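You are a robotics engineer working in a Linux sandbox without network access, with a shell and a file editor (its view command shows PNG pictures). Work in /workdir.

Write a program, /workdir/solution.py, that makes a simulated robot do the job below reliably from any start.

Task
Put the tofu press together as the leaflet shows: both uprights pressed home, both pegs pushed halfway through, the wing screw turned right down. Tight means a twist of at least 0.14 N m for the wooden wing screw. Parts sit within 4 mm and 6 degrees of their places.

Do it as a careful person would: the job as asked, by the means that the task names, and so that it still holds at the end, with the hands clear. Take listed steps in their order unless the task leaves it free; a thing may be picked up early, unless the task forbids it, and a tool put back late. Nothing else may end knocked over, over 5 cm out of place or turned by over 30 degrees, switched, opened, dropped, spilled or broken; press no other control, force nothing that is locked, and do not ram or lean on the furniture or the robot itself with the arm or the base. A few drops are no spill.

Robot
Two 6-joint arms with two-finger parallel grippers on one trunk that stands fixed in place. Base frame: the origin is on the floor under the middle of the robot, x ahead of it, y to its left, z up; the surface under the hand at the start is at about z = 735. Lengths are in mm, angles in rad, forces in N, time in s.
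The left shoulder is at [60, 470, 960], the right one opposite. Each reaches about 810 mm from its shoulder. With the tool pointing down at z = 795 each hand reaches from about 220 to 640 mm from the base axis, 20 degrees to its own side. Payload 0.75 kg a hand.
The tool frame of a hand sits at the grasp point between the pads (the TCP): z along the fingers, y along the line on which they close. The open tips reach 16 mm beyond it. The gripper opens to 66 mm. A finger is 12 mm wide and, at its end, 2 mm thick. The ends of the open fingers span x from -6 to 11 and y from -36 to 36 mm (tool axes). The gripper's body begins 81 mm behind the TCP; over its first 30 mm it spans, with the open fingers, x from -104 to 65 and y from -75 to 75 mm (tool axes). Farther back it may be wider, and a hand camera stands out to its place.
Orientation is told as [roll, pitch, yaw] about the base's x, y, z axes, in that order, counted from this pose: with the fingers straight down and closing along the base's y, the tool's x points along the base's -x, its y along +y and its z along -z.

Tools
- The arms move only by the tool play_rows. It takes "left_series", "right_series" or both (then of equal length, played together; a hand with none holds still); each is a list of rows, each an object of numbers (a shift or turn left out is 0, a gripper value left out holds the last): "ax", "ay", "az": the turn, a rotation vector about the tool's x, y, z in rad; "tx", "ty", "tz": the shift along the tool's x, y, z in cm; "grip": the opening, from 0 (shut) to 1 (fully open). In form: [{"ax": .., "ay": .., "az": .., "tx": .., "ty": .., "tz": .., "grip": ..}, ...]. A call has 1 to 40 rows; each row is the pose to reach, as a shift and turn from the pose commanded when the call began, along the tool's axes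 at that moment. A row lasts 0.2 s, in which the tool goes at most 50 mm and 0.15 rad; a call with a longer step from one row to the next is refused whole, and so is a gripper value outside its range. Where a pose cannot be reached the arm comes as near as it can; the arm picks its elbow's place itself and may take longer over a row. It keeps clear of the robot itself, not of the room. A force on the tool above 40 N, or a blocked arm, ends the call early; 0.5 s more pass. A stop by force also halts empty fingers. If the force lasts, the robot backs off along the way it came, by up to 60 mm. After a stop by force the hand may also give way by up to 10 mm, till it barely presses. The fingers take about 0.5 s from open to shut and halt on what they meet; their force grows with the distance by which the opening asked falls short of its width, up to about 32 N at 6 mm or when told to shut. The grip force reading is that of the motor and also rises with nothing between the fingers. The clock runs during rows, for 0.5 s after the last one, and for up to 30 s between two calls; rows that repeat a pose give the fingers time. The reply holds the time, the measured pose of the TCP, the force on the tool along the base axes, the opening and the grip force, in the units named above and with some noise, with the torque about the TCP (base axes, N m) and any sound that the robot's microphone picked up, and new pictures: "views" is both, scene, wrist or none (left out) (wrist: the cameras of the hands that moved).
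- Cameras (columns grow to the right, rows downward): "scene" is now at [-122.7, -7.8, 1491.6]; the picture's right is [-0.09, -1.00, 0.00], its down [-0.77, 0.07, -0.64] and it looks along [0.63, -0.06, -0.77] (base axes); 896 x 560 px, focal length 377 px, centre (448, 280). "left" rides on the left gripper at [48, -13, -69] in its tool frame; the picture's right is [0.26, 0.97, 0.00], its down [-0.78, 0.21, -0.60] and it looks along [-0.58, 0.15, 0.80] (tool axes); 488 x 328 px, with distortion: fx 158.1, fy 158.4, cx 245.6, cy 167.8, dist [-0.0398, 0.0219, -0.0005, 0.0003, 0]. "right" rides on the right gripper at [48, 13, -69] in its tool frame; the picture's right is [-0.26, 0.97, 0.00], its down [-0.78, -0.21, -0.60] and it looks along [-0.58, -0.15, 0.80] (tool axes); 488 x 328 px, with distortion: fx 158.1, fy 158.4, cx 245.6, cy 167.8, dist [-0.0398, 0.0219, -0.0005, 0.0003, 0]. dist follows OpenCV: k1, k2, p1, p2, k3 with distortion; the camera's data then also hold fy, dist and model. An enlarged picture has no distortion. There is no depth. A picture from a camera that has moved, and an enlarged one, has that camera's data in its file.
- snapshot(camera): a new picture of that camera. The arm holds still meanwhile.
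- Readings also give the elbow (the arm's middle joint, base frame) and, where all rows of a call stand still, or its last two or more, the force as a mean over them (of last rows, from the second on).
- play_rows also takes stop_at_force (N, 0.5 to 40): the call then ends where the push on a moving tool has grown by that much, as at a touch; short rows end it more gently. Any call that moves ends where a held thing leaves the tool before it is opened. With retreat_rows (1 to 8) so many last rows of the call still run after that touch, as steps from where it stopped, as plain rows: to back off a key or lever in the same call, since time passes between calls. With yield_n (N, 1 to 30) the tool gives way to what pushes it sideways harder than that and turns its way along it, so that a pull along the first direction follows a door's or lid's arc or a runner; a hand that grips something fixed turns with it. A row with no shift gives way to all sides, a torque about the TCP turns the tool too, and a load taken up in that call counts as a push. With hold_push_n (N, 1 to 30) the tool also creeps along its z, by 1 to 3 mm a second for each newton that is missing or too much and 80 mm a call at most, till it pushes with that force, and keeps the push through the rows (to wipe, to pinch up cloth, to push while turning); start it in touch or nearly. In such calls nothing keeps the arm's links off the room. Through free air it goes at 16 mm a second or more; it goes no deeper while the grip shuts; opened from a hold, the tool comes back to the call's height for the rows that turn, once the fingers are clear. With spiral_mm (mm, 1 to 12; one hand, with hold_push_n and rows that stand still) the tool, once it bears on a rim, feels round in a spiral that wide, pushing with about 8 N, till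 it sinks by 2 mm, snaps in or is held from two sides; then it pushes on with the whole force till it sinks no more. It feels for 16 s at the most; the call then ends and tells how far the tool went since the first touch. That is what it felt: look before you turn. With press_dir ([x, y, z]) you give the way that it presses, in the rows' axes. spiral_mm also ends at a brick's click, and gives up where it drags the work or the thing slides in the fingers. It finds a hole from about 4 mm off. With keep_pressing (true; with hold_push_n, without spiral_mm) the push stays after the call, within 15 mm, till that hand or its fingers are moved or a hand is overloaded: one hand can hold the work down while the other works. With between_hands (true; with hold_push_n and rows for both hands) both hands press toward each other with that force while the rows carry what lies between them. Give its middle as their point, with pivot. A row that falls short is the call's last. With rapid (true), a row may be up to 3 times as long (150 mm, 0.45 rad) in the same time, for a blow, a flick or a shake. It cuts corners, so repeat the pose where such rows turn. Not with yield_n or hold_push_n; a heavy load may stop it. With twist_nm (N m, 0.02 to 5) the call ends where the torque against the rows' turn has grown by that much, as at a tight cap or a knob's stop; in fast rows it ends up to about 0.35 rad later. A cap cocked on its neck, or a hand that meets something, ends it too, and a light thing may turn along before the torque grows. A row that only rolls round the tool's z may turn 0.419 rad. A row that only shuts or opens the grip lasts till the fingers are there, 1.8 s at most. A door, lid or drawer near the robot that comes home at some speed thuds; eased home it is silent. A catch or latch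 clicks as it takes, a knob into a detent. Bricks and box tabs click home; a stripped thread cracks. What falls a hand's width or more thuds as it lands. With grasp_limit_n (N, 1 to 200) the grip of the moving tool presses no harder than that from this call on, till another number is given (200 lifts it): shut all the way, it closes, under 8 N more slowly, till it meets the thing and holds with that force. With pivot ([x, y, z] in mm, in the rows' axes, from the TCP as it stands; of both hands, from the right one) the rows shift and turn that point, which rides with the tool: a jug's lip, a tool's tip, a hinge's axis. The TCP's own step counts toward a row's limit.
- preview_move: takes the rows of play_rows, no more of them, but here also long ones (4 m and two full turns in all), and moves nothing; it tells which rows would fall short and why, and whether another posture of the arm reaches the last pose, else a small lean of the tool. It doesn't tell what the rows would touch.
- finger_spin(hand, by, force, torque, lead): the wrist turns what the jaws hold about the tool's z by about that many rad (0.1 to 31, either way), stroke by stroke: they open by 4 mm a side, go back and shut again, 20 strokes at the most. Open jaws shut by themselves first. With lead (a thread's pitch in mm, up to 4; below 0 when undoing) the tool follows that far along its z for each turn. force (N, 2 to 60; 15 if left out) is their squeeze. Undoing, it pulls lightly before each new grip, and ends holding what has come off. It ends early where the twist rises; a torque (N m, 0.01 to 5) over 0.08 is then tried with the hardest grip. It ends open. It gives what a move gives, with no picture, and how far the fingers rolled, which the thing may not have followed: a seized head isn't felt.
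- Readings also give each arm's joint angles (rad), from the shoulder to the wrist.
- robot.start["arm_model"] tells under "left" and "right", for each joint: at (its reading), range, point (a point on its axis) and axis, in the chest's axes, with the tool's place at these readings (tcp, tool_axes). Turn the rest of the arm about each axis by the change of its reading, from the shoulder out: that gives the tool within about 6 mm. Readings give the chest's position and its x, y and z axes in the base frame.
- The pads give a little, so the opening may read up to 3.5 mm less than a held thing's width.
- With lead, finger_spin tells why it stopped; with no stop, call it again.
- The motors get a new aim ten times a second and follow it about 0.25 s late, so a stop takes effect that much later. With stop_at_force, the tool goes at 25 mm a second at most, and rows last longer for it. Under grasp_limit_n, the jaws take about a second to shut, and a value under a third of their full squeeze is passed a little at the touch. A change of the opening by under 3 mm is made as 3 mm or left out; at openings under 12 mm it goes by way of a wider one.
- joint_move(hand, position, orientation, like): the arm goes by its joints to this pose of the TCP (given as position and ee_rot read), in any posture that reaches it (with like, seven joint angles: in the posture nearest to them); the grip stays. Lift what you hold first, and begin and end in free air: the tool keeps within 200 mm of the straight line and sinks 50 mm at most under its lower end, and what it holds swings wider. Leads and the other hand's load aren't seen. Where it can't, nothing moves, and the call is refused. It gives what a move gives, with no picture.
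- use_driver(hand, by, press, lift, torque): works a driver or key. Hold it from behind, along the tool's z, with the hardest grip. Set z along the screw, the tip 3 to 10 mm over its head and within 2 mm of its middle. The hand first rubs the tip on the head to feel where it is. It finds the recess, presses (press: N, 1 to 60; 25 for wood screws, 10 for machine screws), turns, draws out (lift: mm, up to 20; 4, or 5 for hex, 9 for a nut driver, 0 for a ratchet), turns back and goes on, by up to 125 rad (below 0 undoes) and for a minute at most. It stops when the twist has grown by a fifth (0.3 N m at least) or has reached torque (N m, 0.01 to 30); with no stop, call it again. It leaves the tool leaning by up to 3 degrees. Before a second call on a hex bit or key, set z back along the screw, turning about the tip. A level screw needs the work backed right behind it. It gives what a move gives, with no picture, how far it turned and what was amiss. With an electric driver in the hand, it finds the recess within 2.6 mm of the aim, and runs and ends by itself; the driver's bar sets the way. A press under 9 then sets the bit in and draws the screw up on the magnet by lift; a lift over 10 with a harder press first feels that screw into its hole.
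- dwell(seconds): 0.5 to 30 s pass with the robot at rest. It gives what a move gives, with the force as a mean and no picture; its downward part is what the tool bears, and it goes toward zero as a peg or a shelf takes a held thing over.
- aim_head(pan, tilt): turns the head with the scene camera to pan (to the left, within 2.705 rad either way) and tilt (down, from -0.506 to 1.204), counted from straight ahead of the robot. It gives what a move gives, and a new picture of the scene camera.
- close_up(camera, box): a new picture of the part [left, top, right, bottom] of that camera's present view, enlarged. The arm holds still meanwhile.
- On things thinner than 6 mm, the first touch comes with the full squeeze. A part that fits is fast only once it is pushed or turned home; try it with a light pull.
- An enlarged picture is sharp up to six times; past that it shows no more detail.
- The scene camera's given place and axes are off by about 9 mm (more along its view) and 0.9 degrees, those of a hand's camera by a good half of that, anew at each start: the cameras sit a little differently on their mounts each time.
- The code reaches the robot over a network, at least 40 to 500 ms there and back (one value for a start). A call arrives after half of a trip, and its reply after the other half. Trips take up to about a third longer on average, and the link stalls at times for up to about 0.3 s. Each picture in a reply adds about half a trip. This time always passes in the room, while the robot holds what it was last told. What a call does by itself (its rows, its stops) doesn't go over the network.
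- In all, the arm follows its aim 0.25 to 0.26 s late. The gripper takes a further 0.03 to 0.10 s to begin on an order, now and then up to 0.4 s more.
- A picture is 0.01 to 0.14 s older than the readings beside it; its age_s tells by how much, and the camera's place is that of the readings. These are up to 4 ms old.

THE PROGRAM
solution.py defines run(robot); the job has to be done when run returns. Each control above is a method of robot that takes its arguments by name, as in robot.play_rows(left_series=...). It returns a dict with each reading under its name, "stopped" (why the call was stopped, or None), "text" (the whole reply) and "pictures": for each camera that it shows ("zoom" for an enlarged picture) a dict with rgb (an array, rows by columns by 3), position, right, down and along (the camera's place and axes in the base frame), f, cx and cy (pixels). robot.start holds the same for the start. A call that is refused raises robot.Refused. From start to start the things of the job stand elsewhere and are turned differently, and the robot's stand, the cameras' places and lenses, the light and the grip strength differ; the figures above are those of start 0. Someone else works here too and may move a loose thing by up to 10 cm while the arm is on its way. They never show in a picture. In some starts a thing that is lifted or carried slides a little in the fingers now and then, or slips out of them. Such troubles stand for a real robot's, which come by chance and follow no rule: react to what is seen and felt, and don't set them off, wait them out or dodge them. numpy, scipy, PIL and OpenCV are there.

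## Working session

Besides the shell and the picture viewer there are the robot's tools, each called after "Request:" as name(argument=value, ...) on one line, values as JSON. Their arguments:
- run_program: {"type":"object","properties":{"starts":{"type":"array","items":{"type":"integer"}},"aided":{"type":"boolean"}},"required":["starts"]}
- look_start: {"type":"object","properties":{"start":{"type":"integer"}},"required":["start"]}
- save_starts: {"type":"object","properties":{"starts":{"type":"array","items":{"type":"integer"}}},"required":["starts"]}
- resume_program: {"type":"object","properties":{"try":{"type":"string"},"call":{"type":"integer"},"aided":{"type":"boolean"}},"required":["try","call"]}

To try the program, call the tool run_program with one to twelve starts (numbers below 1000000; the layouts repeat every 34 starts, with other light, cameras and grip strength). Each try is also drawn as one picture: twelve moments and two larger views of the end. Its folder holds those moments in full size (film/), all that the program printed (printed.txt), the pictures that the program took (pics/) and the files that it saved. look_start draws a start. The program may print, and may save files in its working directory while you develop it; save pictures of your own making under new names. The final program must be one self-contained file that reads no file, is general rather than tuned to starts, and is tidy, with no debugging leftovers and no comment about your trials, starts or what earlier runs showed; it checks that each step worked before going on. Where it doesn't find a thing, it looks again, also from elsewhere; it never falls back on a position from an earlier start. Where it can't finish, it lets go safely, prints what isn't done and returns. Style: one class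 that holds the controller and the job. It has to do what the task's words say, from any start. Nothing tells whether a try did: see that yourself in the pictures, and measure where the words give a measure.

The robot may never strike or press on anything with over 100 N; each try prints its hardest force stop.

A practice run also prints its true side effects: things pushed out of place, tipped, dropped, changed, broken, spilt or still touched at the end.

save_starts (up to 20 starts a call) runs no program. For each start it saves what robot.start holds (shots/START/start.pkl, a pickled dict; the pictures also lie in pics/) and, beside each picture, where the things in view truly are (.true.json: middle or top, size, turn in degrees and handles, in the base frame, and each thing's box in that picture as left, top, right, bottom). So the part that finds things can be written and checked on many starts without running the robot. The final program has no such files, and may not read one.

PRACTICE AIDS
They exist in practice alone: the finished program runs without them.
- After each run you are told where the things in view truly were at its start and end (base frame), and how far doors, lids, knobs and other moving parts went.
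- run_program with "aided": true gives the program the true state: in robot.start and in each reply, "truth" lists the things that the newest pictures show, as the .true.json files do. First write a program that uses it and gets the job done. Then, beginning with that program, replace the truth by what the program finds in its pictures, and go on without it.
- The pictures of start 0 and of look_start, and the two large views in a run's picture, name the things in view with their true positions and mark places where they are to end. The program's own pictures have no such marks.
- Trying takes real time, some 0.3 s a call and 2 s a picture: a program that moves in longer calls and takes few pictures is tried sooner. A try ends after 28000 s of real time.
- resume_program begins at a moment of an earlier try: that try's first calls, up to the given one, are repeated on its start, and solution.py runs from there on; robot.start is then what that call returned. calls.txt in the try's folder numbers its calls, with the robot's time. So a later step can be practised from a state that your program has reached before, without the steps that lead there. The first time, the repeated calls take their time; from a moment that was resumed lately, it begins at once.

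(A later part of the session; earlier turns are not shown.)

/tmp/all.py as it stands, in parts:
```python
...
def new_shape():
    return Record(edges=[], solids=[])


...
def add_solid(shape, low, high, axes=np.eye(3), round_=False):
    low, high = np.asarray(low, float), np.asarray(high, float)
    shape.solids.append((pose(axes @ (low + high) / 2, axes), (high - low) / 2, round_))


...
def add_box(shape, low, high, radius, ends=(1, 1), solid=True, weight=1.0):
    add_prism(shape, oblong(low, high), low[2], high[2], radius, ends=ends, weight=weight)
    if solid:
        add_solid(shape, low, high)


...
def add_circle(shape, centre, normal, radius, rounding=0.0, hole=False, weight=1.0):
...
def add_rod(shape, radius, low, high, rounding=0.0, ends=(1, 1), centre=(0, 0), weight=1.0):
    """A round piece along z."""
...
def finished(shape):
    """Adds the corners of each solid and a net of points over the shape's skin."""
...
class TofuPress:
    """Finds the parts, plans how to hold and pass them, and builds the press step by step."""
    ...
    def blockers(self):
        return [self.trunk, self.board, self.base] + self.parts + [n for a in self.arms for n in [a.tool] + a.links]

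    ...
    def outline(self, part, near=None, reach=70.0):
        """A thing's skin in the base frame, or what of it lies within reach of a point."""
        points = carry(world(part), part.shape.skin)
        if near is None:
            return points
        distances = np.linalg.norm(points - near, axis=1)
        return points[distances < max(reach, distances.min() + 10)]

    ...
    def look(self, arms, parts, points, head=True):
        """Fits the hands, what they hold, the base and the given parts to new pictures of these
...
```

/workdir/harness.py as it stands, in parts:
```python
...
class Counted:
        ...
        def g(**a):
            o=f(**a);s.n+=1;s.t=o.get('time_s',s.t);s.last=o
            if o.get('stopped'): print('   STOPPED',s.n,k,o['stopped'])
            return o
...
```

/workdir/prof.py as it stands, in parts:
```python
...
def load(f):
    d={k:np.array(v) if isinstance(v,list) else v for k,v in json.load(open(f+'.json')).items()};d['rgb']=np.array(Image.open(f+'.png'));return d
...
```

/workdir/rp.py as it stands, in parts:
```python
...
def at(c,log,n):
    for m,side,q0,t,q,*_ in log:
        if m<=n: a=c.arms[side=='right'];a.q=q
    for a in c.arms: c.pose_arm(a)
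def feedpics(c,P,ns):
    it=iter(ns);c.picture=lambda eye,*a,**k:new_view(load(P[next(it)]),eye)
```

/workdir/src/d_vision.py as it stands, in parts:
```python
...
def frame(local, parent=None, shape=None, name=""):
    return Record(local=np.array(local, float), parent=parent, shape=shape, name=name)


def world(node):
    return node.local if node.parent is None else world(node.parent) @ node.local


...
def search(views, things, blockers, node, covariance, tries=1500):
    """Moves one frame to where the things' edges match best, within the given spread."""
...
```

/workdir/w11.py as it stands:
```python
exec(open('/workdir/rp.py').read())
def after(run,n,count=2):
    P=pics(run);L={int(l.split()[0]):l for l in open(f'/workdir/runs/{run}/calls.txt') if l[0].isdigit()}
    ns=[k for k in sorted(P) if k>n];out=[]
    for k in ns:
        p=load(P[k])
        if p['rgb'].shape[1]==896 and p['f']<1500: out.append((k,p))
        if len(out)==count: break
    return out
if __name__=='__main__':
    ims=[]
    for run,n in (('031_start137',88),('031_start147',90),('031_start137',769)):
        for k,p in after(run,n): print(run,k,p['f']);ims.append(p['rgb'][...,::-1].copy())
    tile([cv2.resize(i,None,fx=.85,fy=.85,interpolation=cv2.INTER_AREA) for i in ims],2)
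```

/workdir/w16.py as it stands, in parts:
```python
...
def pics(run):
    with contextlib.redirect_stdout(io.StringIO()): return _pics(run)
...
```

```bash
cd /workdir; python3 - <<'EOF'
import cv2,numpy as np
L=[('231',540),('231',543),('207',674),('207',682),('204',636),('204',643)]
ims=[cv2.imread(f'runs/039_start{r}/looks/{n:04d}.jpg') for r,n in L]
ims=[np.hstack([i[:,100:740],i[:,1020:1660]]) for i in ims]
ims=[cv2.resize(i,None,fx=.72,fy=.72,interpolation=cv2.INTER_AREA) for i in ims]
cv2.imwrite('m.png',np.vstack([np.hstack(ims[k:k+2]) for k in (0,2,4)]))
EOF
grep -n "def screw_shape" -A14 src/c_parts.py; grep -n "def add_rod" -A22 src/b_shape.py; grep -n "def finger_section" -A22 src/c_parts.py; grep -h -o '"name": "wooden wing screw"[^}]*' shots/*/pics/*scene*.true.json | head -4
```

```text
115:def screw_shape():
116-    s = new_shape()
117-    add_box(s, (-7.5, -27, 16.75), (7.5, 27, 35.5), 3.75)
118-    add_rod(s, 8, 9.25, 16.75, ends=(0, 0), weight=0.5)
119-    add_rod(s, 14, -0.75, 9.25, 1.0)
120-    add_rod(s, 9.1, -21, -0.75, ends=(0, 0), weight=0.3)
121-    add_rod(s, 7, -30, -21, ends=(0, 0))
122-    add_rod(s, 5, -35.5, -30, ends=(0, 0), weight=0)
123-    add_circle(s, (0, 0, -35.5), -Z, 5)
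124-    return finished(s)
125-
126-
127-# ---------------------------------------------------------------- the robot's own shapes
128-
129-FULL_OPENING, RELEASE = 66.0, 7.0
70:def add_rod(shape, radius, low, high, rounding=0.0, ends=(1, 1), centre=(0, 0), weight=1.0):
71-    """A round piece along z."""
72-    trim = min(rounding + 0.8, 0.4 * (high - low))
73-    for level in np.linspace(low + trim, high - trim, max(2, int((high - low) / 3))):
74-        for side in (-1, 1):
75-            shape.edges.append(np.r_[centre, level, Z, X, Y, radius, weight, side])
76-    for level, sign, share in ((low, -1, ends[0]), (high, 1, ends[1])):
77-        if share:
78-            add_circle(shape, np.r_[centre, level], sign * Z, radius, rounding, weight=weight * share)
79-    add_solid(shape, np.r_[np.array(centre) - radius, low], np.r_[np.array(centre) + radius, high],
80-              round_=True)
81-
82-
83-def finished(shape):
84-    """Adds the corners of each solid and a net of points over the shape's skin."""
85-    shape.edges = np.array(shape.edges).reshape(-1, 15)
86-    shape.hulls, skin = [], [np.zeros((0, 3))]
87-    for place, half, round_ in shape.solids:
88-        counts = np.clip(np.ceil(half / 7), 1, 12).astype(int) + 1
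89-        net = np.stack(np.meshgrid(*(np.linspace(-1, 1, n) for n in counts)), -1).reshape(-1, 3)
90-        net = net[np.abs(net).max(1) == 1]
91-        hull = net[np.abs(net).min(1) == 1]
92-        if round_:
134:def finger_section(z, opening):
135-    """A finger's extent at z in tool axes: lowest and highest x, inner and outer y."""
136-    back = 16 - z
137-    return (-1.3 - 0.346 * back, 8.3 + 0.21 * back, opening / 2 + 0.06 + 0.092 * back,
138-            opening / 2 + min(2.7 + 0.406 * back, 28))
139-
140-
141-@lru_cache(maxsize=None)
142-def hand_shape(opening):
143-    """The gripper in tool axes. Its edges are the fingers' outline as the hand's camera sees it;
144-    its balls (middle and radius) enclose it, with more room the farther they are from the tips."""
145-    s, balls = new_shape(), []
146-    for k in (-1, 1):
147-        levels = (16, 11, 5, -2, -10, -22, -36, -56)
148-        for top, bottom in zip(levels, levels[1:]):
149-            low, high, _, outer = finger_section(0.3 * top + 0.7 * bottom, opening)
150-            inner = finger_section(top, opening)[2]
151-            add_solid(s, (low, min(k * inner, k * outer), bottom), (high, max(k * inner, k * outer), top))
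152-        middle = k * (opening / 2 + 18)
153-        add_solid(s, (-26, middle - 10, -77), (24, middle + 10, -56))
154-        for i, j, first, second in ((0, 2, -X, -k * Y), (1, 3, X, k * Y)):
155-            ends = [finger_section(z, opening) for z in (16, -22)]
156-            add_edge(s, *[(e[i], k * e[j], z) for e, z in zip(ends, (16, -22))], first, second, step=2)
"name": "wooden wing screw", "centre": [442.0, -488.0, 762.0], "size": [54.0, 28.0, 71.0], "yaw": -122.0, "tilt": 103, "foot_top_z": [740.0, 784.0], "box": [609, 259, 633, 287]
"name": "wooden wing screw", "centre": [500.0, -353.0, 762.0], "size": [54.0, 28.0, 71.0], "yaw": 33.0, "tilt": 103, "foot_top_z": [740.0, 784.0], "box": [644, 325, 675, 346]
"name": "wooden wing screw", "centre": [405.0, -412.0, 762.0], "size": [54.0, 28.0, 71.0], "yaw": -118.0, "tilt": 103, "foot_top_z": [740.0, 784.0], "box": [605, 321, 631, 352]
"name": "wooden wing screw", "centre": [347.0, -343.0, 762.0], "size": [54.0, 28.0, 71.0], "yaw": -83.0, "tilt": 106, "foot_top_z": [738.0, 786.0], "box": [632, 267, 659, 299]
```

View /workdir/m.png

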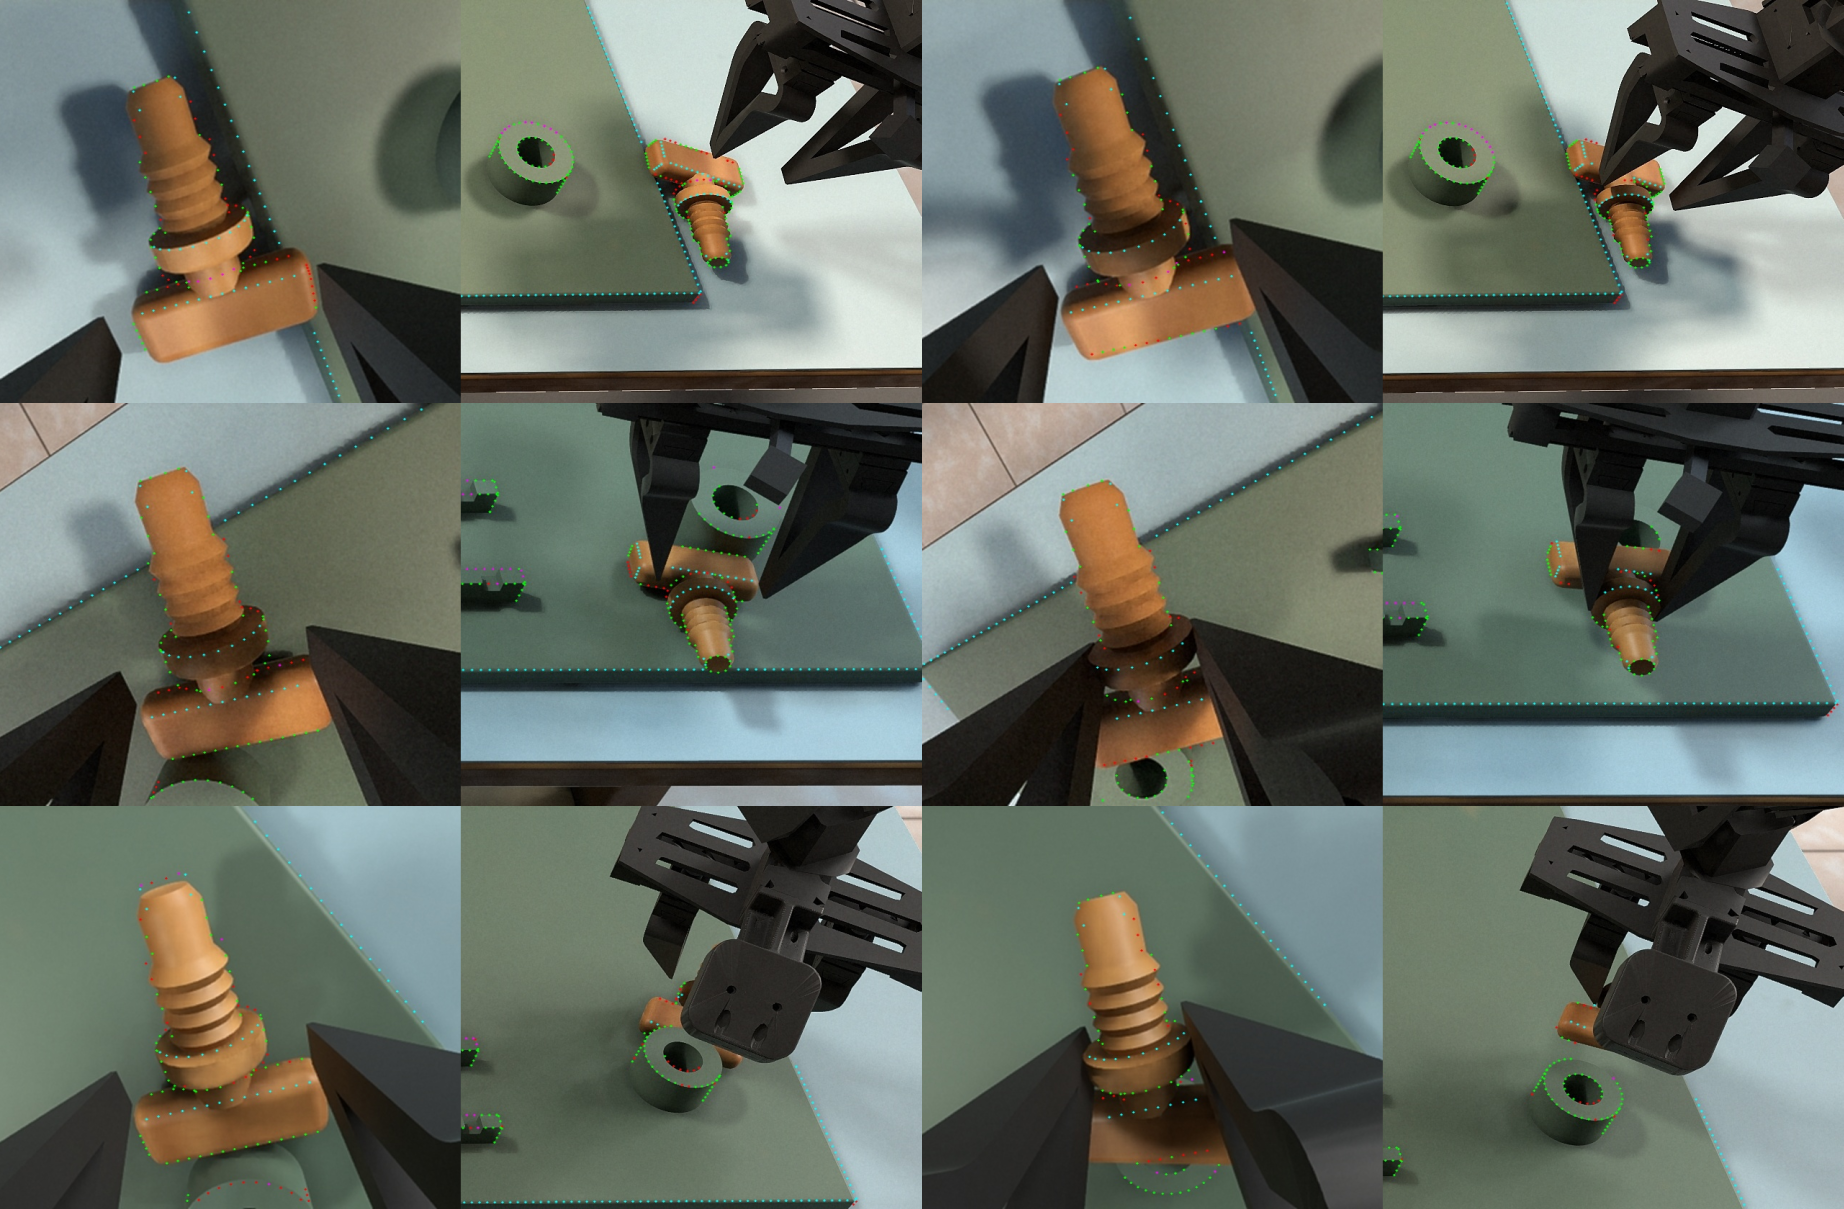

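```bash
cd /workdir; cat > w32.py <<'EOF'
exec(open('/workdir/w11.py').read().split("\nif __name__")[0])
ims=[]
for run,n,box in (('039_start204',635,(120,60,520,500)),('039_start231',539,(150,60,550,500)),('039_start204',650,None),('039_start207',711,None)):
    p=load(pics(run)[n]);i=p['rgb'][...,::-1];print(i.shape)
    s=560/i.shape[0];i=cv2.resize(i,None,fx=s,fy=s,interpolation=cv2.INTER_CUBIC)
    i=i[60:520,200:620] if box else i[30:490,200:620]
    ims.append(cv2.resize(i,None,fx=2,fy=2,interpolation=cv2.INTER_CUBIC))
cv2.imwrite('m.png',np.vstack([np.hstack(ims[:2]),np.hstack(ims[2:])]))
EOF
python3 w32.py; grep -n "def board_shape" -A32 src/c_parts.py; sed -n 1,68p src/b_shape.py
```

```text
319 319
(327, 488, 3)
288 288
(327, 488, 3)
319 319
(327, 488, 3)
369 369
(327, 488, 3)
12:def board_shape():
13-    """The board with its racks, sockets and rails."""
14-    s = new_shape()
15-    add_box(s, (-220, -450, TABLE_TOP), (120, 450, BOARD_TOP), 0.5, ends=(0, 0.25), solid=False)
16-    add_solid(s, (-220, -450, TABLE_TOP), (120, 450, BOARD_TOP))
17-    for y in (375, 270):
18-        add_box(s, (-191.8, y - 19.8, BOARD_TOP), (-148.2, y + 19.8, -12), 0, ends=(0, 0.3), weight=0.5)
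19-        add_slot(s, (-170, y, -12), (12.8, 9.8))
20-    for x in (-180, -130):
21-        add_box(s, (x - 4, -270, BOARD_TOP), (x + 4, -185, -9), 0, ends=(0, 1), weight=0.5)
22-    for x in (-85, -30, 30, 85):
23-        for near in (x - 13.5, x + 5.5):
24-            add_solid(s, (near, 275, BOARD_TOP), (near + 8, 325, -6))
25-    add_rod(s, 20, BOARD_TOP, 0, ends=(0, 1), centre=(-145, -375), weight=0.3)
26-    add_circle(s, (-145, -375, 0), Z, 9.8, hole=True, weight=0.5)
27-    return finished(s)
28-
29-
30-def table_shape(fronts):
31-    """The table with the leaflet, and with room for what else lies beside the board or, in each
32-    strip, from so far behind it."""
33-    s = new_shape()
34-    add_solid(s, (-600, -900, TABLE_TOP - 40), (600, 900, TABLE_TOP))
35-    add_solid(s, (165, -240, TABLE_TOP), (330, 240, 240))
36-    add_solid(s, (-600, 560, TABLE_TOP), (500, 900, 10))
37-    for ys, xs in zip(STRIPS.reshape(-1, 5), fronts.reshape(-1, 5)):
38-        add_solid(s, (max(xs.min() + 10, 140), ys[0] - 6, TABLE_TOP), (500, ys[-1] + 6, 10))
39-    return finished(s)
40-
41-
42-def base_shape():
43-    s = new_shape()
44-    add_box(s, (-85, -135, BOARD_TOP), (85, 135, 0), 3, ends=(0.2, 1))

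# ---------------------------------------------------------------- shapes
# A shape is a list of edge samples, which are matched to pictures, and of solids, which hide
# things and must not be hit. An edge sample is: point on the axis of the rounding, tangent, the
# normals of the two faces, rounding radius, weight, and side (non-zero on a round flank).

def new_shape():
    return Record(edges=[], solids=[])


def add_edge(shape, a, b, first, second, radius=0.0, weight=1.0, step=4.0):
    a, b, first, second = (np.asarray(v, float) for v in (a, b, first, second))
    span = length(b - a)
    trim = min(radius + 0.8, 0.35 * span)
    inset = radius * (first + second) / (1 + first @ second)
    for s in np.linspace(trim, span - trim, max(2, int(span / step) + 1)):
        shape.edges.append(np.r_[a + (b - a) * s / span - inset, unit(b - a), first, second,
                                 radius, weight, 0])


def add_solid(shape, low, high, axes=np.eye(3), round_=False):
    low, high = np.asarray(low, float), np.asarray(high, float)
    shape.solids.append((pose(axes @ (low + high) / 2, axes), (high - low) / 2, round_))


def add_prism(shape, outline, low, high, radius, axes=np.eye(3), ends=(1, 1), weight=1.0):
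    """Edges of an anticlockwise outline in x and y, drawn out along z; ends weights the two faces."""
    outline = np.asarray(outline, float)
    count = len(outline)
    ways = unit(np.roll(outline, -1, 0) - outline)
    normals = np.c_[ways[:, 1], -ways[:, 0], np.zeros(count)] @ axes.T
    for i in range(count):
        here, there = outline[i], outline[(i + 1) % count]
        for level, sign, share in ((low, -1, ends[0]), (high, 1, ends[1])):
            if share:
                add_edge(shape, axes @ np.r_[here, level], axes @ np.r_[there, level], normals[i],
                         sign * axes[:, 2], radius, weight * share)
        if ways[i - 1, 0] * ways[i, 1] - ways[i - 1, 1] * ways[i, 0] > 0.9:
            add_edge(shape, axes @ np.r_[here, low], axes @ np.r_[here, high], normals[i - 1],
                     normals[i], radius, weight)


def oblong(low, high):
    return [(low[0], low[1]), (high[0], low[1]), (high[0], high[1]), (low[0], high[1])]


def add_box(shape, low, high, radius, ends=(1, 1), solid=True, weight=1.0):
    add_prism(shape, oblong(low, high), low[2], high[2], radius, ends=ends, weight=weight)
    if solid:
        add_solid(shape, low, high)


def add_slot(shape, centre, half, up=1, weight=1.0):
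    """The rim of an oblong hole in a level face."""
    corners = [np.r_[c, 0] + centre for c in oblong(-np.array(half), half)]
    for i, inward in enumerate((Y, -X, -Y, X)):
        add_edge(shape, corners[i], corners[(i + 1) % 4], up * Z, inward, 0, weight, 3.0)


def add_circle(shape, centre, normal, radius, rounding=0.0, hole=False, weight=1.0):
    normal = np.asarray(normal, float)
    across = unit(np.cross(normal, X if abs(normal[0]) < 0.9 else Y))
    for angle in np.linspace(0, 2 * np.pi, max(10, int(radius * 1.8)), endpoint=False):
        out = turn(angle * normal) @ across
        point = np.asarray(centre) + (radius - rounding) * out - rounding * normal
        shape.edges.append(np.r_[point, np.cross(normal, out), normal, -out if hole else out,
                                 rounding, weight, 0])
```

View /workdir/m.png

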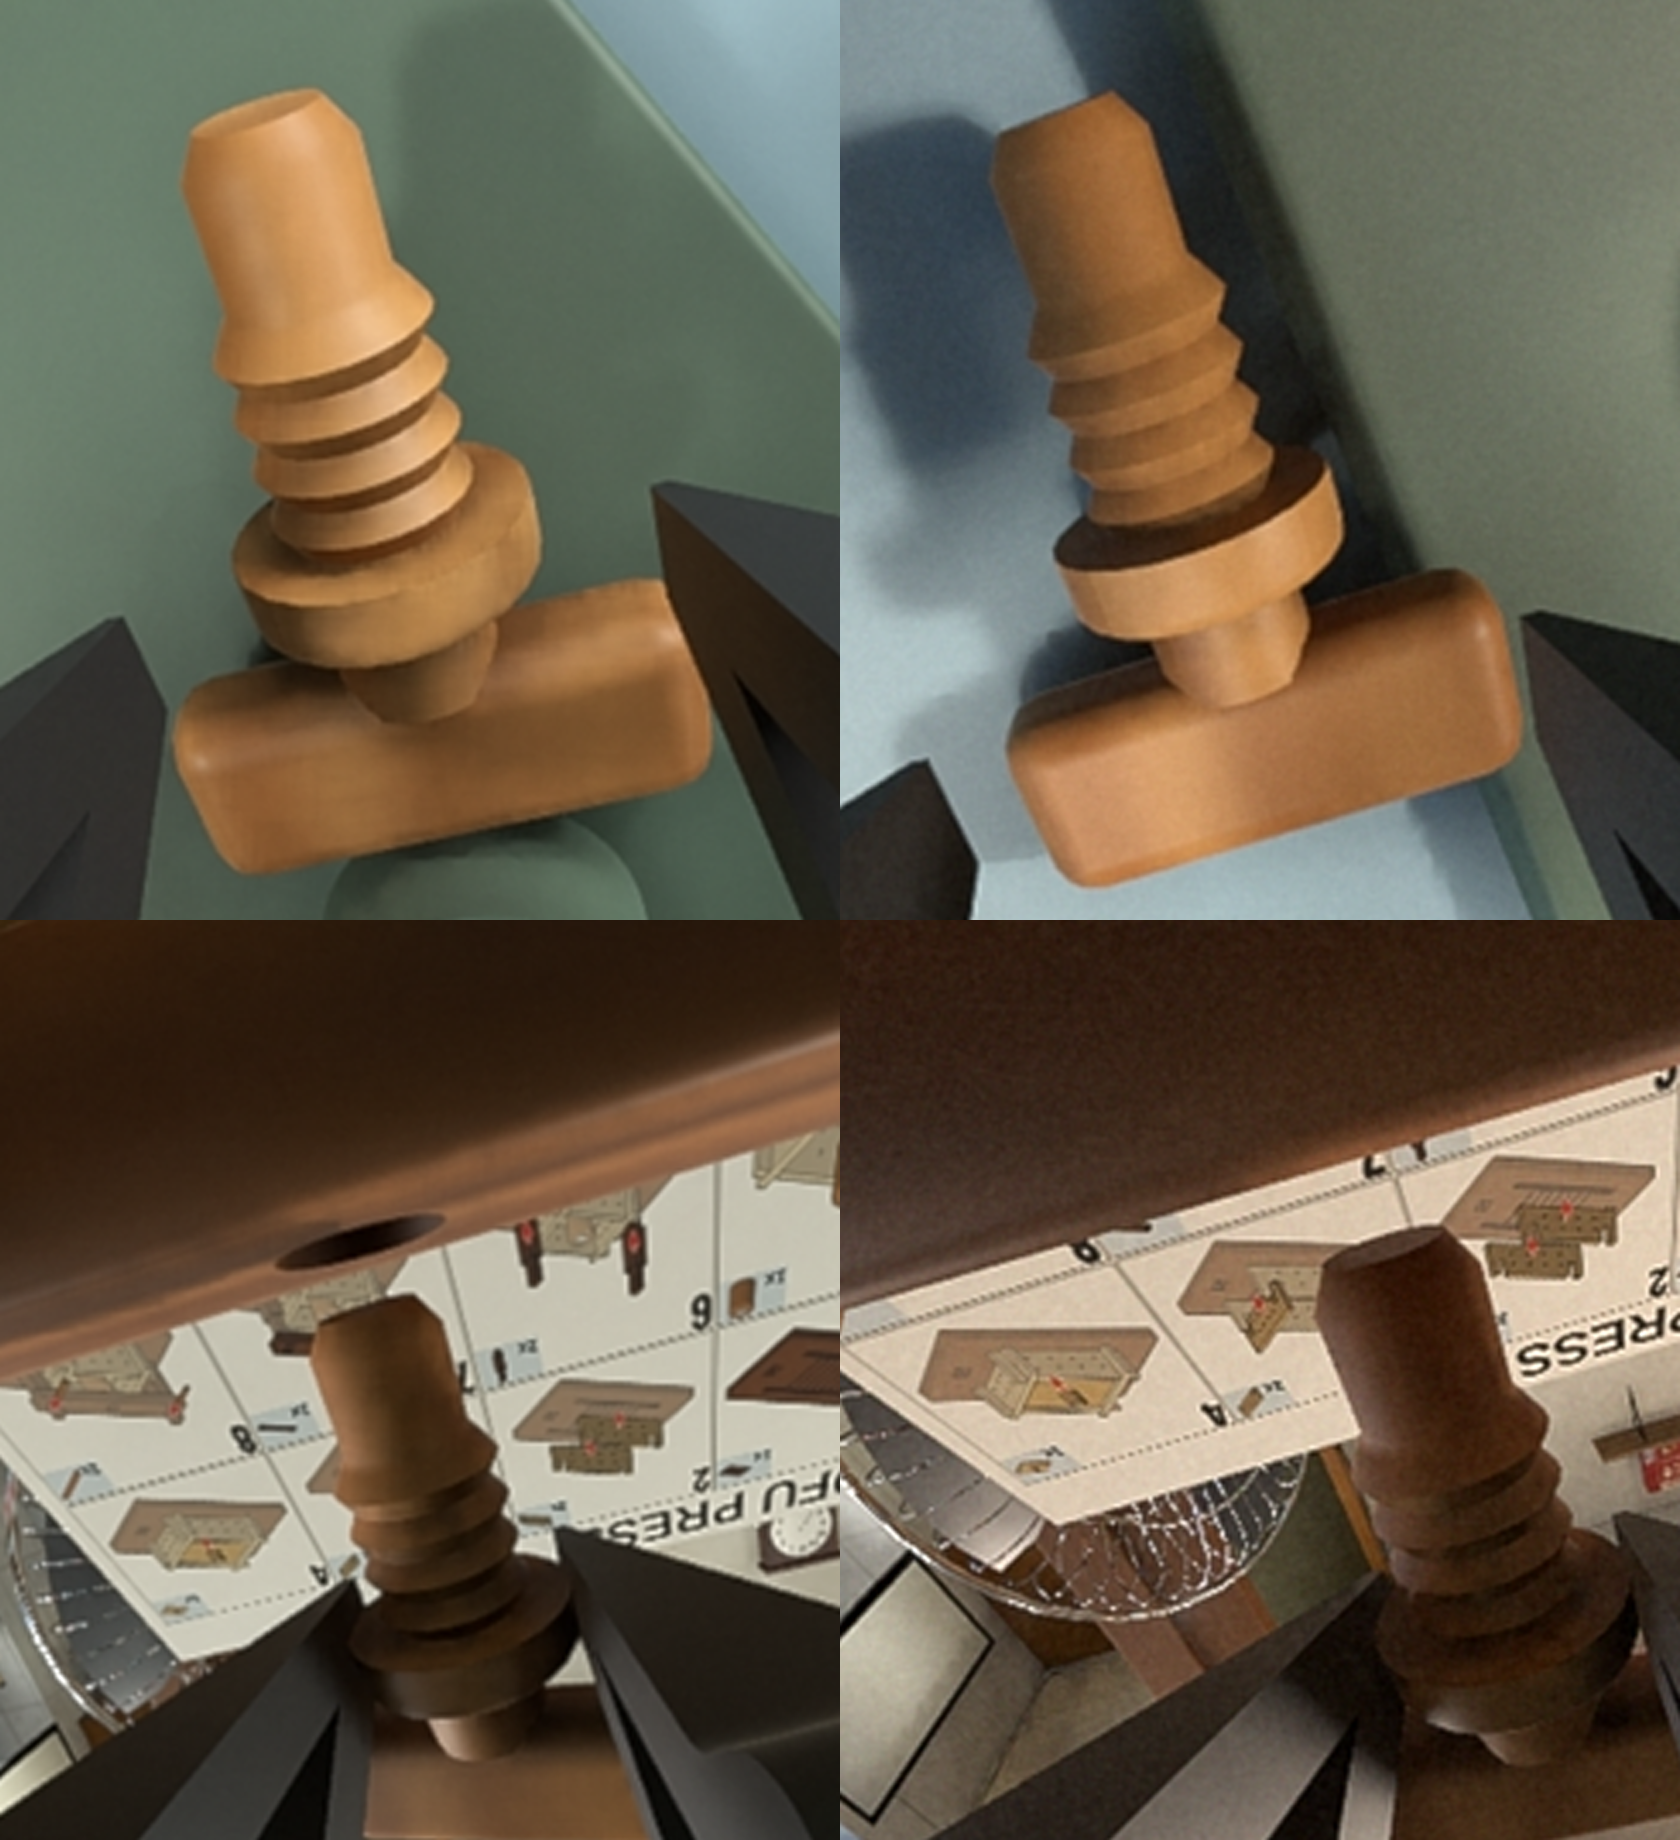

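```bash
cd /workdir; sed -n '/^def outline_of/,/^def hidden/p' src/d_vision.py; cat > w33.py <<'EOF'
exec(open('/workdir/w11.py').read().split("\nif __name__")[0])
import re,sys
np.set_printoptions(precision=2,suppress=True,linewidth=200)
names='wx wy wz0 wz1 neck cr cz0 cz1 tr t1 t2 t3 t4 pr tip tz'.split()
p0=dict(zip(names,[7.5,27,16.75,35.5,8,14,0,8.5,9.2,-4,-9,-14,-19,7,5,-35.5]))
def model(p,wr=3.75):
    s=new_shape();g=Record(**p)
    add_box(s,(-g.wx,-g.wy,g.wz0),(g.wx,g.wy,g.wz1),wr)
    add_rod(s,g.neck,9.3,16.75,ends=(0,0),weight=.5)
    add_rod(s,g.cr,g.cz0,g.cz1,0.0)
    for z in (g.t1,g.t2,g.t3,g.t4):
        add_circle(s,(0,0,z),-Z,g.tr,weight=.7);add_solid(s,(-g.tr+.3,)*2+(z+.3,),(g.tr-.3,)*2+(z+.8,),round_=True)
    add_solid(s,(-7,-7,-22),(7,7,0),round_=True)
    add_rod(s,g.pr,-32.5,-22,ends=(0,0))
    add_rod(s,5,-35.5,-32.5,ends=(0,0),weight=0)
    add_circle(s,(0,0,g.tz),-Z,g.tip,weight=1.5)
    return finished(s)
if __name__=='__main__':
  D=[]
  for run in ('039_start204','039_start231','039_start207','036_start209','036_start184','036_start189','032_start178','032_start182','032_start190','030_start106','030_start109','030_start135'):
    txt=open(f'runs/{run}/printed.txt').read()
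    m=re.search(r'== ck (\d+) [^\n]*\n## wing screw(.*?)grasp.*?== ck (\d+) fetched',txt,re.S)
    P=pics(run);log=ck(f'{run}/ck_{m[3]}.pkl').log;c=ck(f'{run}/ck_{m[1]}.pkl');part=[p for p in c.parts if p.name=='wing screw'][0]
    side=re.search(r'plan wing screw (\w+)',m[2])[1];arm=c.arms[side=='right']
    for n in [int(x) for x in re.findall(r'look (\d+)',m[2])][:2]:
        at(c,log,n);feedpics(c,P,[n-1,n]);r=TofuPress.look(c,[arm],[part],c.outline(part))
        for v,k in zip(r.views,(n-1,n)):
            eye=frame(world(v.eye));node=frame(world(part).copy(),shape=part.shape)
            others=[frame(world(b).copy(),shape=b.shape) for b in c.blockers() if b is not part]
            D.append((run,k,P[k],eye,node,others))
  pickle.dump(D,open('screwviews.pkl','wb'));print(len(D))
EOF
export OMP_NUM_THREADS=1 OPENBLAS_NUM_THREADS=1; python3 w33.py | tail -1; grep -n "def draw" -A16 dev.py
```

```text
def outline_of(shape, eye):
    """The edge points that face a camera at eye (shape's axes): points, tangents, weights, outward."""
    e = shape.edges
    axis, tangent, first, second = e[:, :3], e[:, 3:6], e[:, 6:9], e[:, 9:12]
    radius, weight, side = e[:, 12], e[:, 13], e[:, 14]
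    ray = unit(eye - axis)
    facing = np.c_[(ray * first).sum(1), (ray * second).sum(1)]
    across = unit(np.cross(tangent, ray))
    middle = unit(first + second)
    across *= np.where(side != 0, side, np.sign((across * middle).sum(1)))[:, None]
    crease = (facing.min(1) > 0) & (side == 0)
    rounded = crease & (radius > 0)
    slant = np.linalg.norm(np.cross(ray, tangent), axis=1)
    keep = ((facing.max(1) > 0.08) | (side != 0)) & (slant > np.where(side != 0, 0.07, 0.3))
    keep &= ~(rounded & (facing.min(1) < 0.15))
    points = axis + radius[:, None] * np.where(crease[:, None], middle, across)
    weight = weight * np.where(rounded, 0.15 / np.maximum(radius, 1.0) ** 2, 1.0) * np.minimum(slant / 0.25, 1)
    index = np.nonzero(keep)[0]
    return Record(points=points[keep], tangent=tangent[keep], weight=weight[keep],
                  outward=across[keep], rim=~crease[keep], index=index)


def visible_edges(view, node, solids, margin=1.0):
    place, eye = world(node), world(view.eye)[:3, 3]
    o = outline_of(node.shape, carry(inverse(place), eye))
    points = carry(place, o.points)
    pixels, depth = project(view, points)
    keep = (depth > 15) & (pixels > 4).all(1) & (pixels < view.size - 5).all(1)
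    keep[keep] = ~hidden(points[keep], eye, solids, np.where(solids.owner == id(node), -0.9, margin))
    along = unit(project(view, points[keep] + 0.5 * o.tangent[keep] @ place[:3, :3].T)[0] - pixels[keep])
    normal = np.c_[along[:, 1], -along[:, 0]]
    outward = project(view, points[keep] + 0.5 * o.outward[keep] @ place[:3, :3].T)[0] - pixels[keep]
    normal *= np.where((normal * outward).sum(1) < 0, -1, 1)[:, None]
    return Record(view=view, node=node, local=o.points[keep], pixels=pixels[keep], normal=normal,
                  weight=o.weight[keep], scale=view.f / depth[keep], rim=o.rim[keep],
                  index=o.index[keep])


def sample(image, pixels):
    pixels = np.asarray(pixels, np.float32)
    flat = pixels.reshape(-1, 2)
    count = len(flat)
    flat = np.vstack([flat, np.zeros((-count % 512, 2), np.float32)]).reshape(-1, 512, 2)
    if not count:
        return np.zeros(pixels.shape[:-1] + image.shape[2:], np.float32)
    out = cv2.remap(image, flat, None, cv2.INTER_LINEAR, borderMode=cv2.BORDER_REPLICATE)
    return out.reshape((-1,) + image.shape[2:])[:count].reshape(pixels.shape[:-1] + image.shape[2:])


def find_edges(edges, reach):
    """Looks across each edge sample, reach mm either way, for the likeliest step in the picture."""
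    window = np.clip(reach * edges.scale, 2.0, 40)
    steps = np.arange(-int(window.max()) - 5, int(window.max()) + 6)
    line = edges.pixels[:, None] + steps[None, :, None] * edges.normal[:, None]
    along = (edges.normal[:, ::-1] * [1, -1])[:, None] * np.clip(0.7 * edges.scale, 0.8, 2)[:, None, None]
    profile = sum(sample(edges.view.smooth, line + k * along) for k in (-1, 0, 1)) / 3
    tones = np.log(profile + 25) @ CONTRASTS.T
    slope = np.linalg.norm(tones[:, 2:] - tones[:, :-2], axis=2)[:, 2:-2] / 2
    before, here, after = slope[:, :-2], slope[:, 1:-1], slope[:, 2:]
    steps = steps[4:-4]
    peak = (here >= before) & (here > after) & (here > 0.018) & (np.abs(steps) <= window[:, None] + 0.5)
    merit = peak * here / (here + 0.06) * np.exp(-(steps / window[:, None]) ** 2)
    best = merit.argmax(1)
    i = np.arange(len(best))
    near = profile[i[:, None], best[:, None] + 4 + np.arange(-3, 4)]
    change = np.diff(near, axis=1) @ CONTRASTS.T
    change = np.maximum((change * change[:, 2:4].sum(1, keepdims=True)).sum(2), 0) ** 2 + 1e-9
    edges.offset = steps[best] + change @ np.arange(-2.5, 3) / change.sum(1)
    edges.strength = np.where(merit[i, best] > 0, here[i, best] / (here[i, best] + 0.04), 0.0)
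    edges.target = edges.pixels + edges.offset[:, None] * edges.normal


def edge_rows(edges, free):
    """How far each sample lies from its match, and how that changes with each free frame."""
    eye = world(edges.view.eye)
    points = carry(world(edges.node), edges.local)
    pixels, depth = project(edges.view, points)
    miss = ((edges.target - pixels) * edges.normal).sum(1)
    lean = ((pixels - edges.view.centre) * edges.normal).sum(1)
    slope = (np.c_[edges.view.f * edges.normal, -lean] / depth[:, None]) @ eye[:3, :3].T
    rows = np.zeros((len(miss), 6 * len(free)))
    for k, node in enumerate(free):
        sign = among(node, lineage(edges.node)) - among(node, lineage(edges.view.eye))
        if sign:
            outer = np.eye(3) if node.parent is None else world(node.parent)[:3, :3]
            lever = np.cross(points - world(node)[:3, 3], slope)
            rows[:, 6 * k:6 * k + 6] = sign * np.c_[slope @ outer, lever @ outer]
    return miss, rows


def fit(views, things, blockers, beliefs, reaches=(4, 2.5, 1.5, 1.0)):
    """Moves the frames in beliefs, (frame, expected pose, information), till the edges of the
    things lie on those in the pictures. Tells the covariance and how well each thing matches."""
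    free = [b[0] for b in beliefs]
    groups, normal = [], np.eye(6 * len(free))
    for reach in reaches:
        solids = solids_of(blockers)
        groups = [visible_edges(v, t, solids, 1.0 + 0.3 * reach) for v in views for t in things]
        groups = [g for g in groups if len(g.pixels)]
        for g in groups:
            find_edges(g, reach)
        for tight in (0.5, 0.35, 0.25):
            normal, pull = np.zeros((6 * len(free),) * 2), np.zeros(6 * len(free))
            for k, (node, expected, information) in enumerate(beliefs):
                part = slice(6 * k, 6 * k + 6)
                normal[part, part] += information
                pull[part] += information @ gap(node.local, expected)
            for g in groups:
                miss, rows = edge_rows(g, free)
                width = np.maximum(tight * reach * g.scale, 0.5)
                noise = 0.5 ** 2 + (0.35 * g.scale) ** 2 + 0.3 * width ** 2
                weight = g.weight * g.strength / (1 + (miss / width) ** 2) ** 1.5 / noise * 0.5
                normal += rows.T @ (rows * weight[:, None])
                pull += rows.T @ (miss * weight)
                g.miss = miss
            if free:
                step = np.linalg.solve(normal, pull)
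                for k, node in enumerate(free):
                    node.local = nudge(node.local, step[6 * k:6 * k + 6])
    matched, seen = {}, {}
    for g in groups:
        good = (g.strength > 0) * np.exp(-(g.miss / np.maximum(0.9 * g.scale, 1.2)) ** 2)
        matched[id(g.node)] = matched.get(id(g.node), 0) + (good * g.weight).sum()
        seen[id(g.node)] = seen.get(id(g.node), 0) + g.weight.sum()
    return Record(covariance=np.linalg.inv(normal),
                  seen=lambda *nodes: sum(seen.get(id(n), 0) for n in nodes),
                  share=lambda *nodes: (sum(matched.get(id(n), 0) for n in nodes)
                                        / max(sum(seen.get(id(n), 0) for n in nodes), 8)))


def slope_maps(view, blur):
    """The strength of the picture's edges by direction, smeared over so many pixels."""
    if blur not in view.slopes:
        dx, dy = (cv2.Sobel(view.image, cv2.CV_32F, *d, scale=1 / 8) for d in ((1, 0), (0, 1)))
        xx, yy, xy = (dx * dx).sum(2), (dy * dy).sum(2), (dx * dy).sum(2)
        size = np.sqrt(xx + yy)
        bearing = 0.5 * np.arctan2(2 * xy, xx - yy)
        size = np.clip((size - 0.015) / 0.06, 0, 1)
        disc = cv2.getStructuringElement(cv2.MORPH_ELLIPSE, (2 * (blur // 2) + 1,) * 2)
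        maps = []
        for k in range(8):
            layer = size * np.maximum(np.cos(2 * (bearing - k * np.pi / 8)), 0) ** 3
            layer = cv2.dilate(cv2.blur(layer.astype(np.float32), (3, 3)), disc)
            maps.append(cv2.GaussianBlur(layer, (0, 0), 0.5 * blur))
        view.slopes[blur] = np.array(maps)
    return view.slopes[blur]


def edge_score(view, blur, pixels, normal):
    """The edge strength under samples at these pixels (any leading axes), none outside the picture."""
    maps = slope_maps(view, blur)
    layer = np.round(np.arctan2(normal[..., 1], normal[..., 0]) * 8 / np.pi).astype(int) % 8
    u, v = np.round(pixels[..., 0]).astype(int), np.round(pixels[..., 1]).astype(int)
    inside = (u >= 0) & (v >= 0) & (u < view.size[0]) & (v < view.size[1])
    return maps[layer, v.clip(0, view.size[1] - 1), u.clip(0, view.size[0] - 1)] * inside


def search(views, things, blockers, node, covariance, tries=1500):
    """Moves one frame to where the things' edges match best, within the given spread."""
    solids = solids_of(blockers)
    groups = [visible_edges(v, t, solids, 2.0) for v in views for t in things]
    stride = 1 + sum(len(g.pixels) for g in groups) // 450
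    chance = np.random.default_rng(0)
    root = np.linalg.cholesky(covariance + 1e-10 * np.eye(6))
    start, origin = node.local.copy(), world(node)[:3, 3]
    outer = np.eye(3) if node.parent is None else world(node.parent)[:3, :3]
    pool = np.zeros((1, 6))
    for width, blur in ((1.0, 7), (0.4, 5), (0.2, 3), (0.1, 3)):
        draws = pool[chance.integers(len(pool), size=tries)] + width * chance.standard_normal((tries, 6))
        draws[:len(pool)] = pool
        steps = draws @ root.T
        turns, shifts = turn(steps[:, 3:] @ outer.T), steps[:, :3] @ outer.T
        score, total = np.zeros(tries), 1e-6
        for g in groups:
            sign = among(node, lineage(g.node)) - among(node, lineage(g.view.eye))
            if not sign or not len(g.pixels):
                continue
            points = carry(world(g.node), g.local[::stride]) - origin
            if sign > 0:
                points = points @ turns.transpose(0, 2, 1) + shifts[:, None]
            else:
                points = (points - shifts[:, None]) @ turns
            pixels = project(g.view, points + origin)[0]
            score += edge_score(g.view, blur, pixels, g.normal[::stride]) @ g.weight[::stride]
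            total += g.weight[::stride].sum()
        score = score / total - 0.004 * (draws ** 2).sum(1)
        pool = draws[np.argsort(-score)[:12]]
    node.local = nudge(start, root @ pool[0])

246 246
5:def draw(view,things,blockers=None,scale=1,res=None):
6-    im=cv2.resize(view.rgb[...,::-1].copy(),None,fx=scale,fy=scale,interpolation=cv2.INTER_CUBIC)
7-    S=solids_of(blockers if blockers is not None else things)
8-    for t in things:
9-        if view.eye.name not in getattr(t,'seen_by',(view.eye.name,)): continue
10-        g=visible_edges(view,t,S)
11-        if not len(g.pixels): continue
12-        find_edges(g,1.5)
13-        for p,o,s,sc,w in zip(g.pixels,g.offset,g.strength,g.scale,g.weight):
14-            c=(0,255,0) if s>0 and abs(o)<max(1,.5*sc) else (0,0,255) if s>0 else (255,0,255)
15-            if w<.3: c=(255,255,0)
16-            cv2.circle(im,tuple(np.round(((p+.5)*scale-.5)*16).astype(int)),16,c,-1,cv2.LINE_AA,4)
17-    return im
18-def tile(ims,cols,out='/workdir/m.png'):
19-    w=max(i.shape[1] for i in ims);h=max(i.shape[0] for i in ims)
20-    M=np.zeros((h*((len(ims)+cols-1)//cols),w*cols,3),np.uint8)
21-    for k,i in enumerate(ims): M[(k//cols)*h:(k//cols)*h+i.shape[0],(k%cols)*w:(k%cols)*w+i.shape[1]]=iTraceback (most recent call last):
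  File "/workdir/w33.py", line 23, in <module>
    P=pics(run);log=ck(f'{run}/ck_{m[3]}.pkl').log;c=ck(f'{run}/ck_{m[1]}.pkl');part=[p for p in c.parts if p.name=='wing screw'][0]
                                   ~^^^
TypeError: 'NoneType' object is not subscriptable
```

```bash
cd /workdir && ls src && wc -l src/* && ls runs | tail -8
```

```text
__pycache__
a_math.py
b_shape.py
c_parts.py
d_vision.py
e_arm.py
f_plan.py
g_find.py
h_arm.py
i_see.py
j_plan.py
l_job.py
m_run.py
      0 src/__pycache__
     81 src/a_math.py
     99 src/b_shape.py
    193 src/c_parts.py
    299 src/d_vision.py
     72 src/e_arm.py
    138 src/f_plan.py
     48 src/g_find.py
    271 src/h_arm.py
    398 src/i_see.py
    229 src/j_plan.py
    395 src/l_job.py
    211 src/m_run.py
   2434 totalwc: src/__pycache__: Is a directory
```

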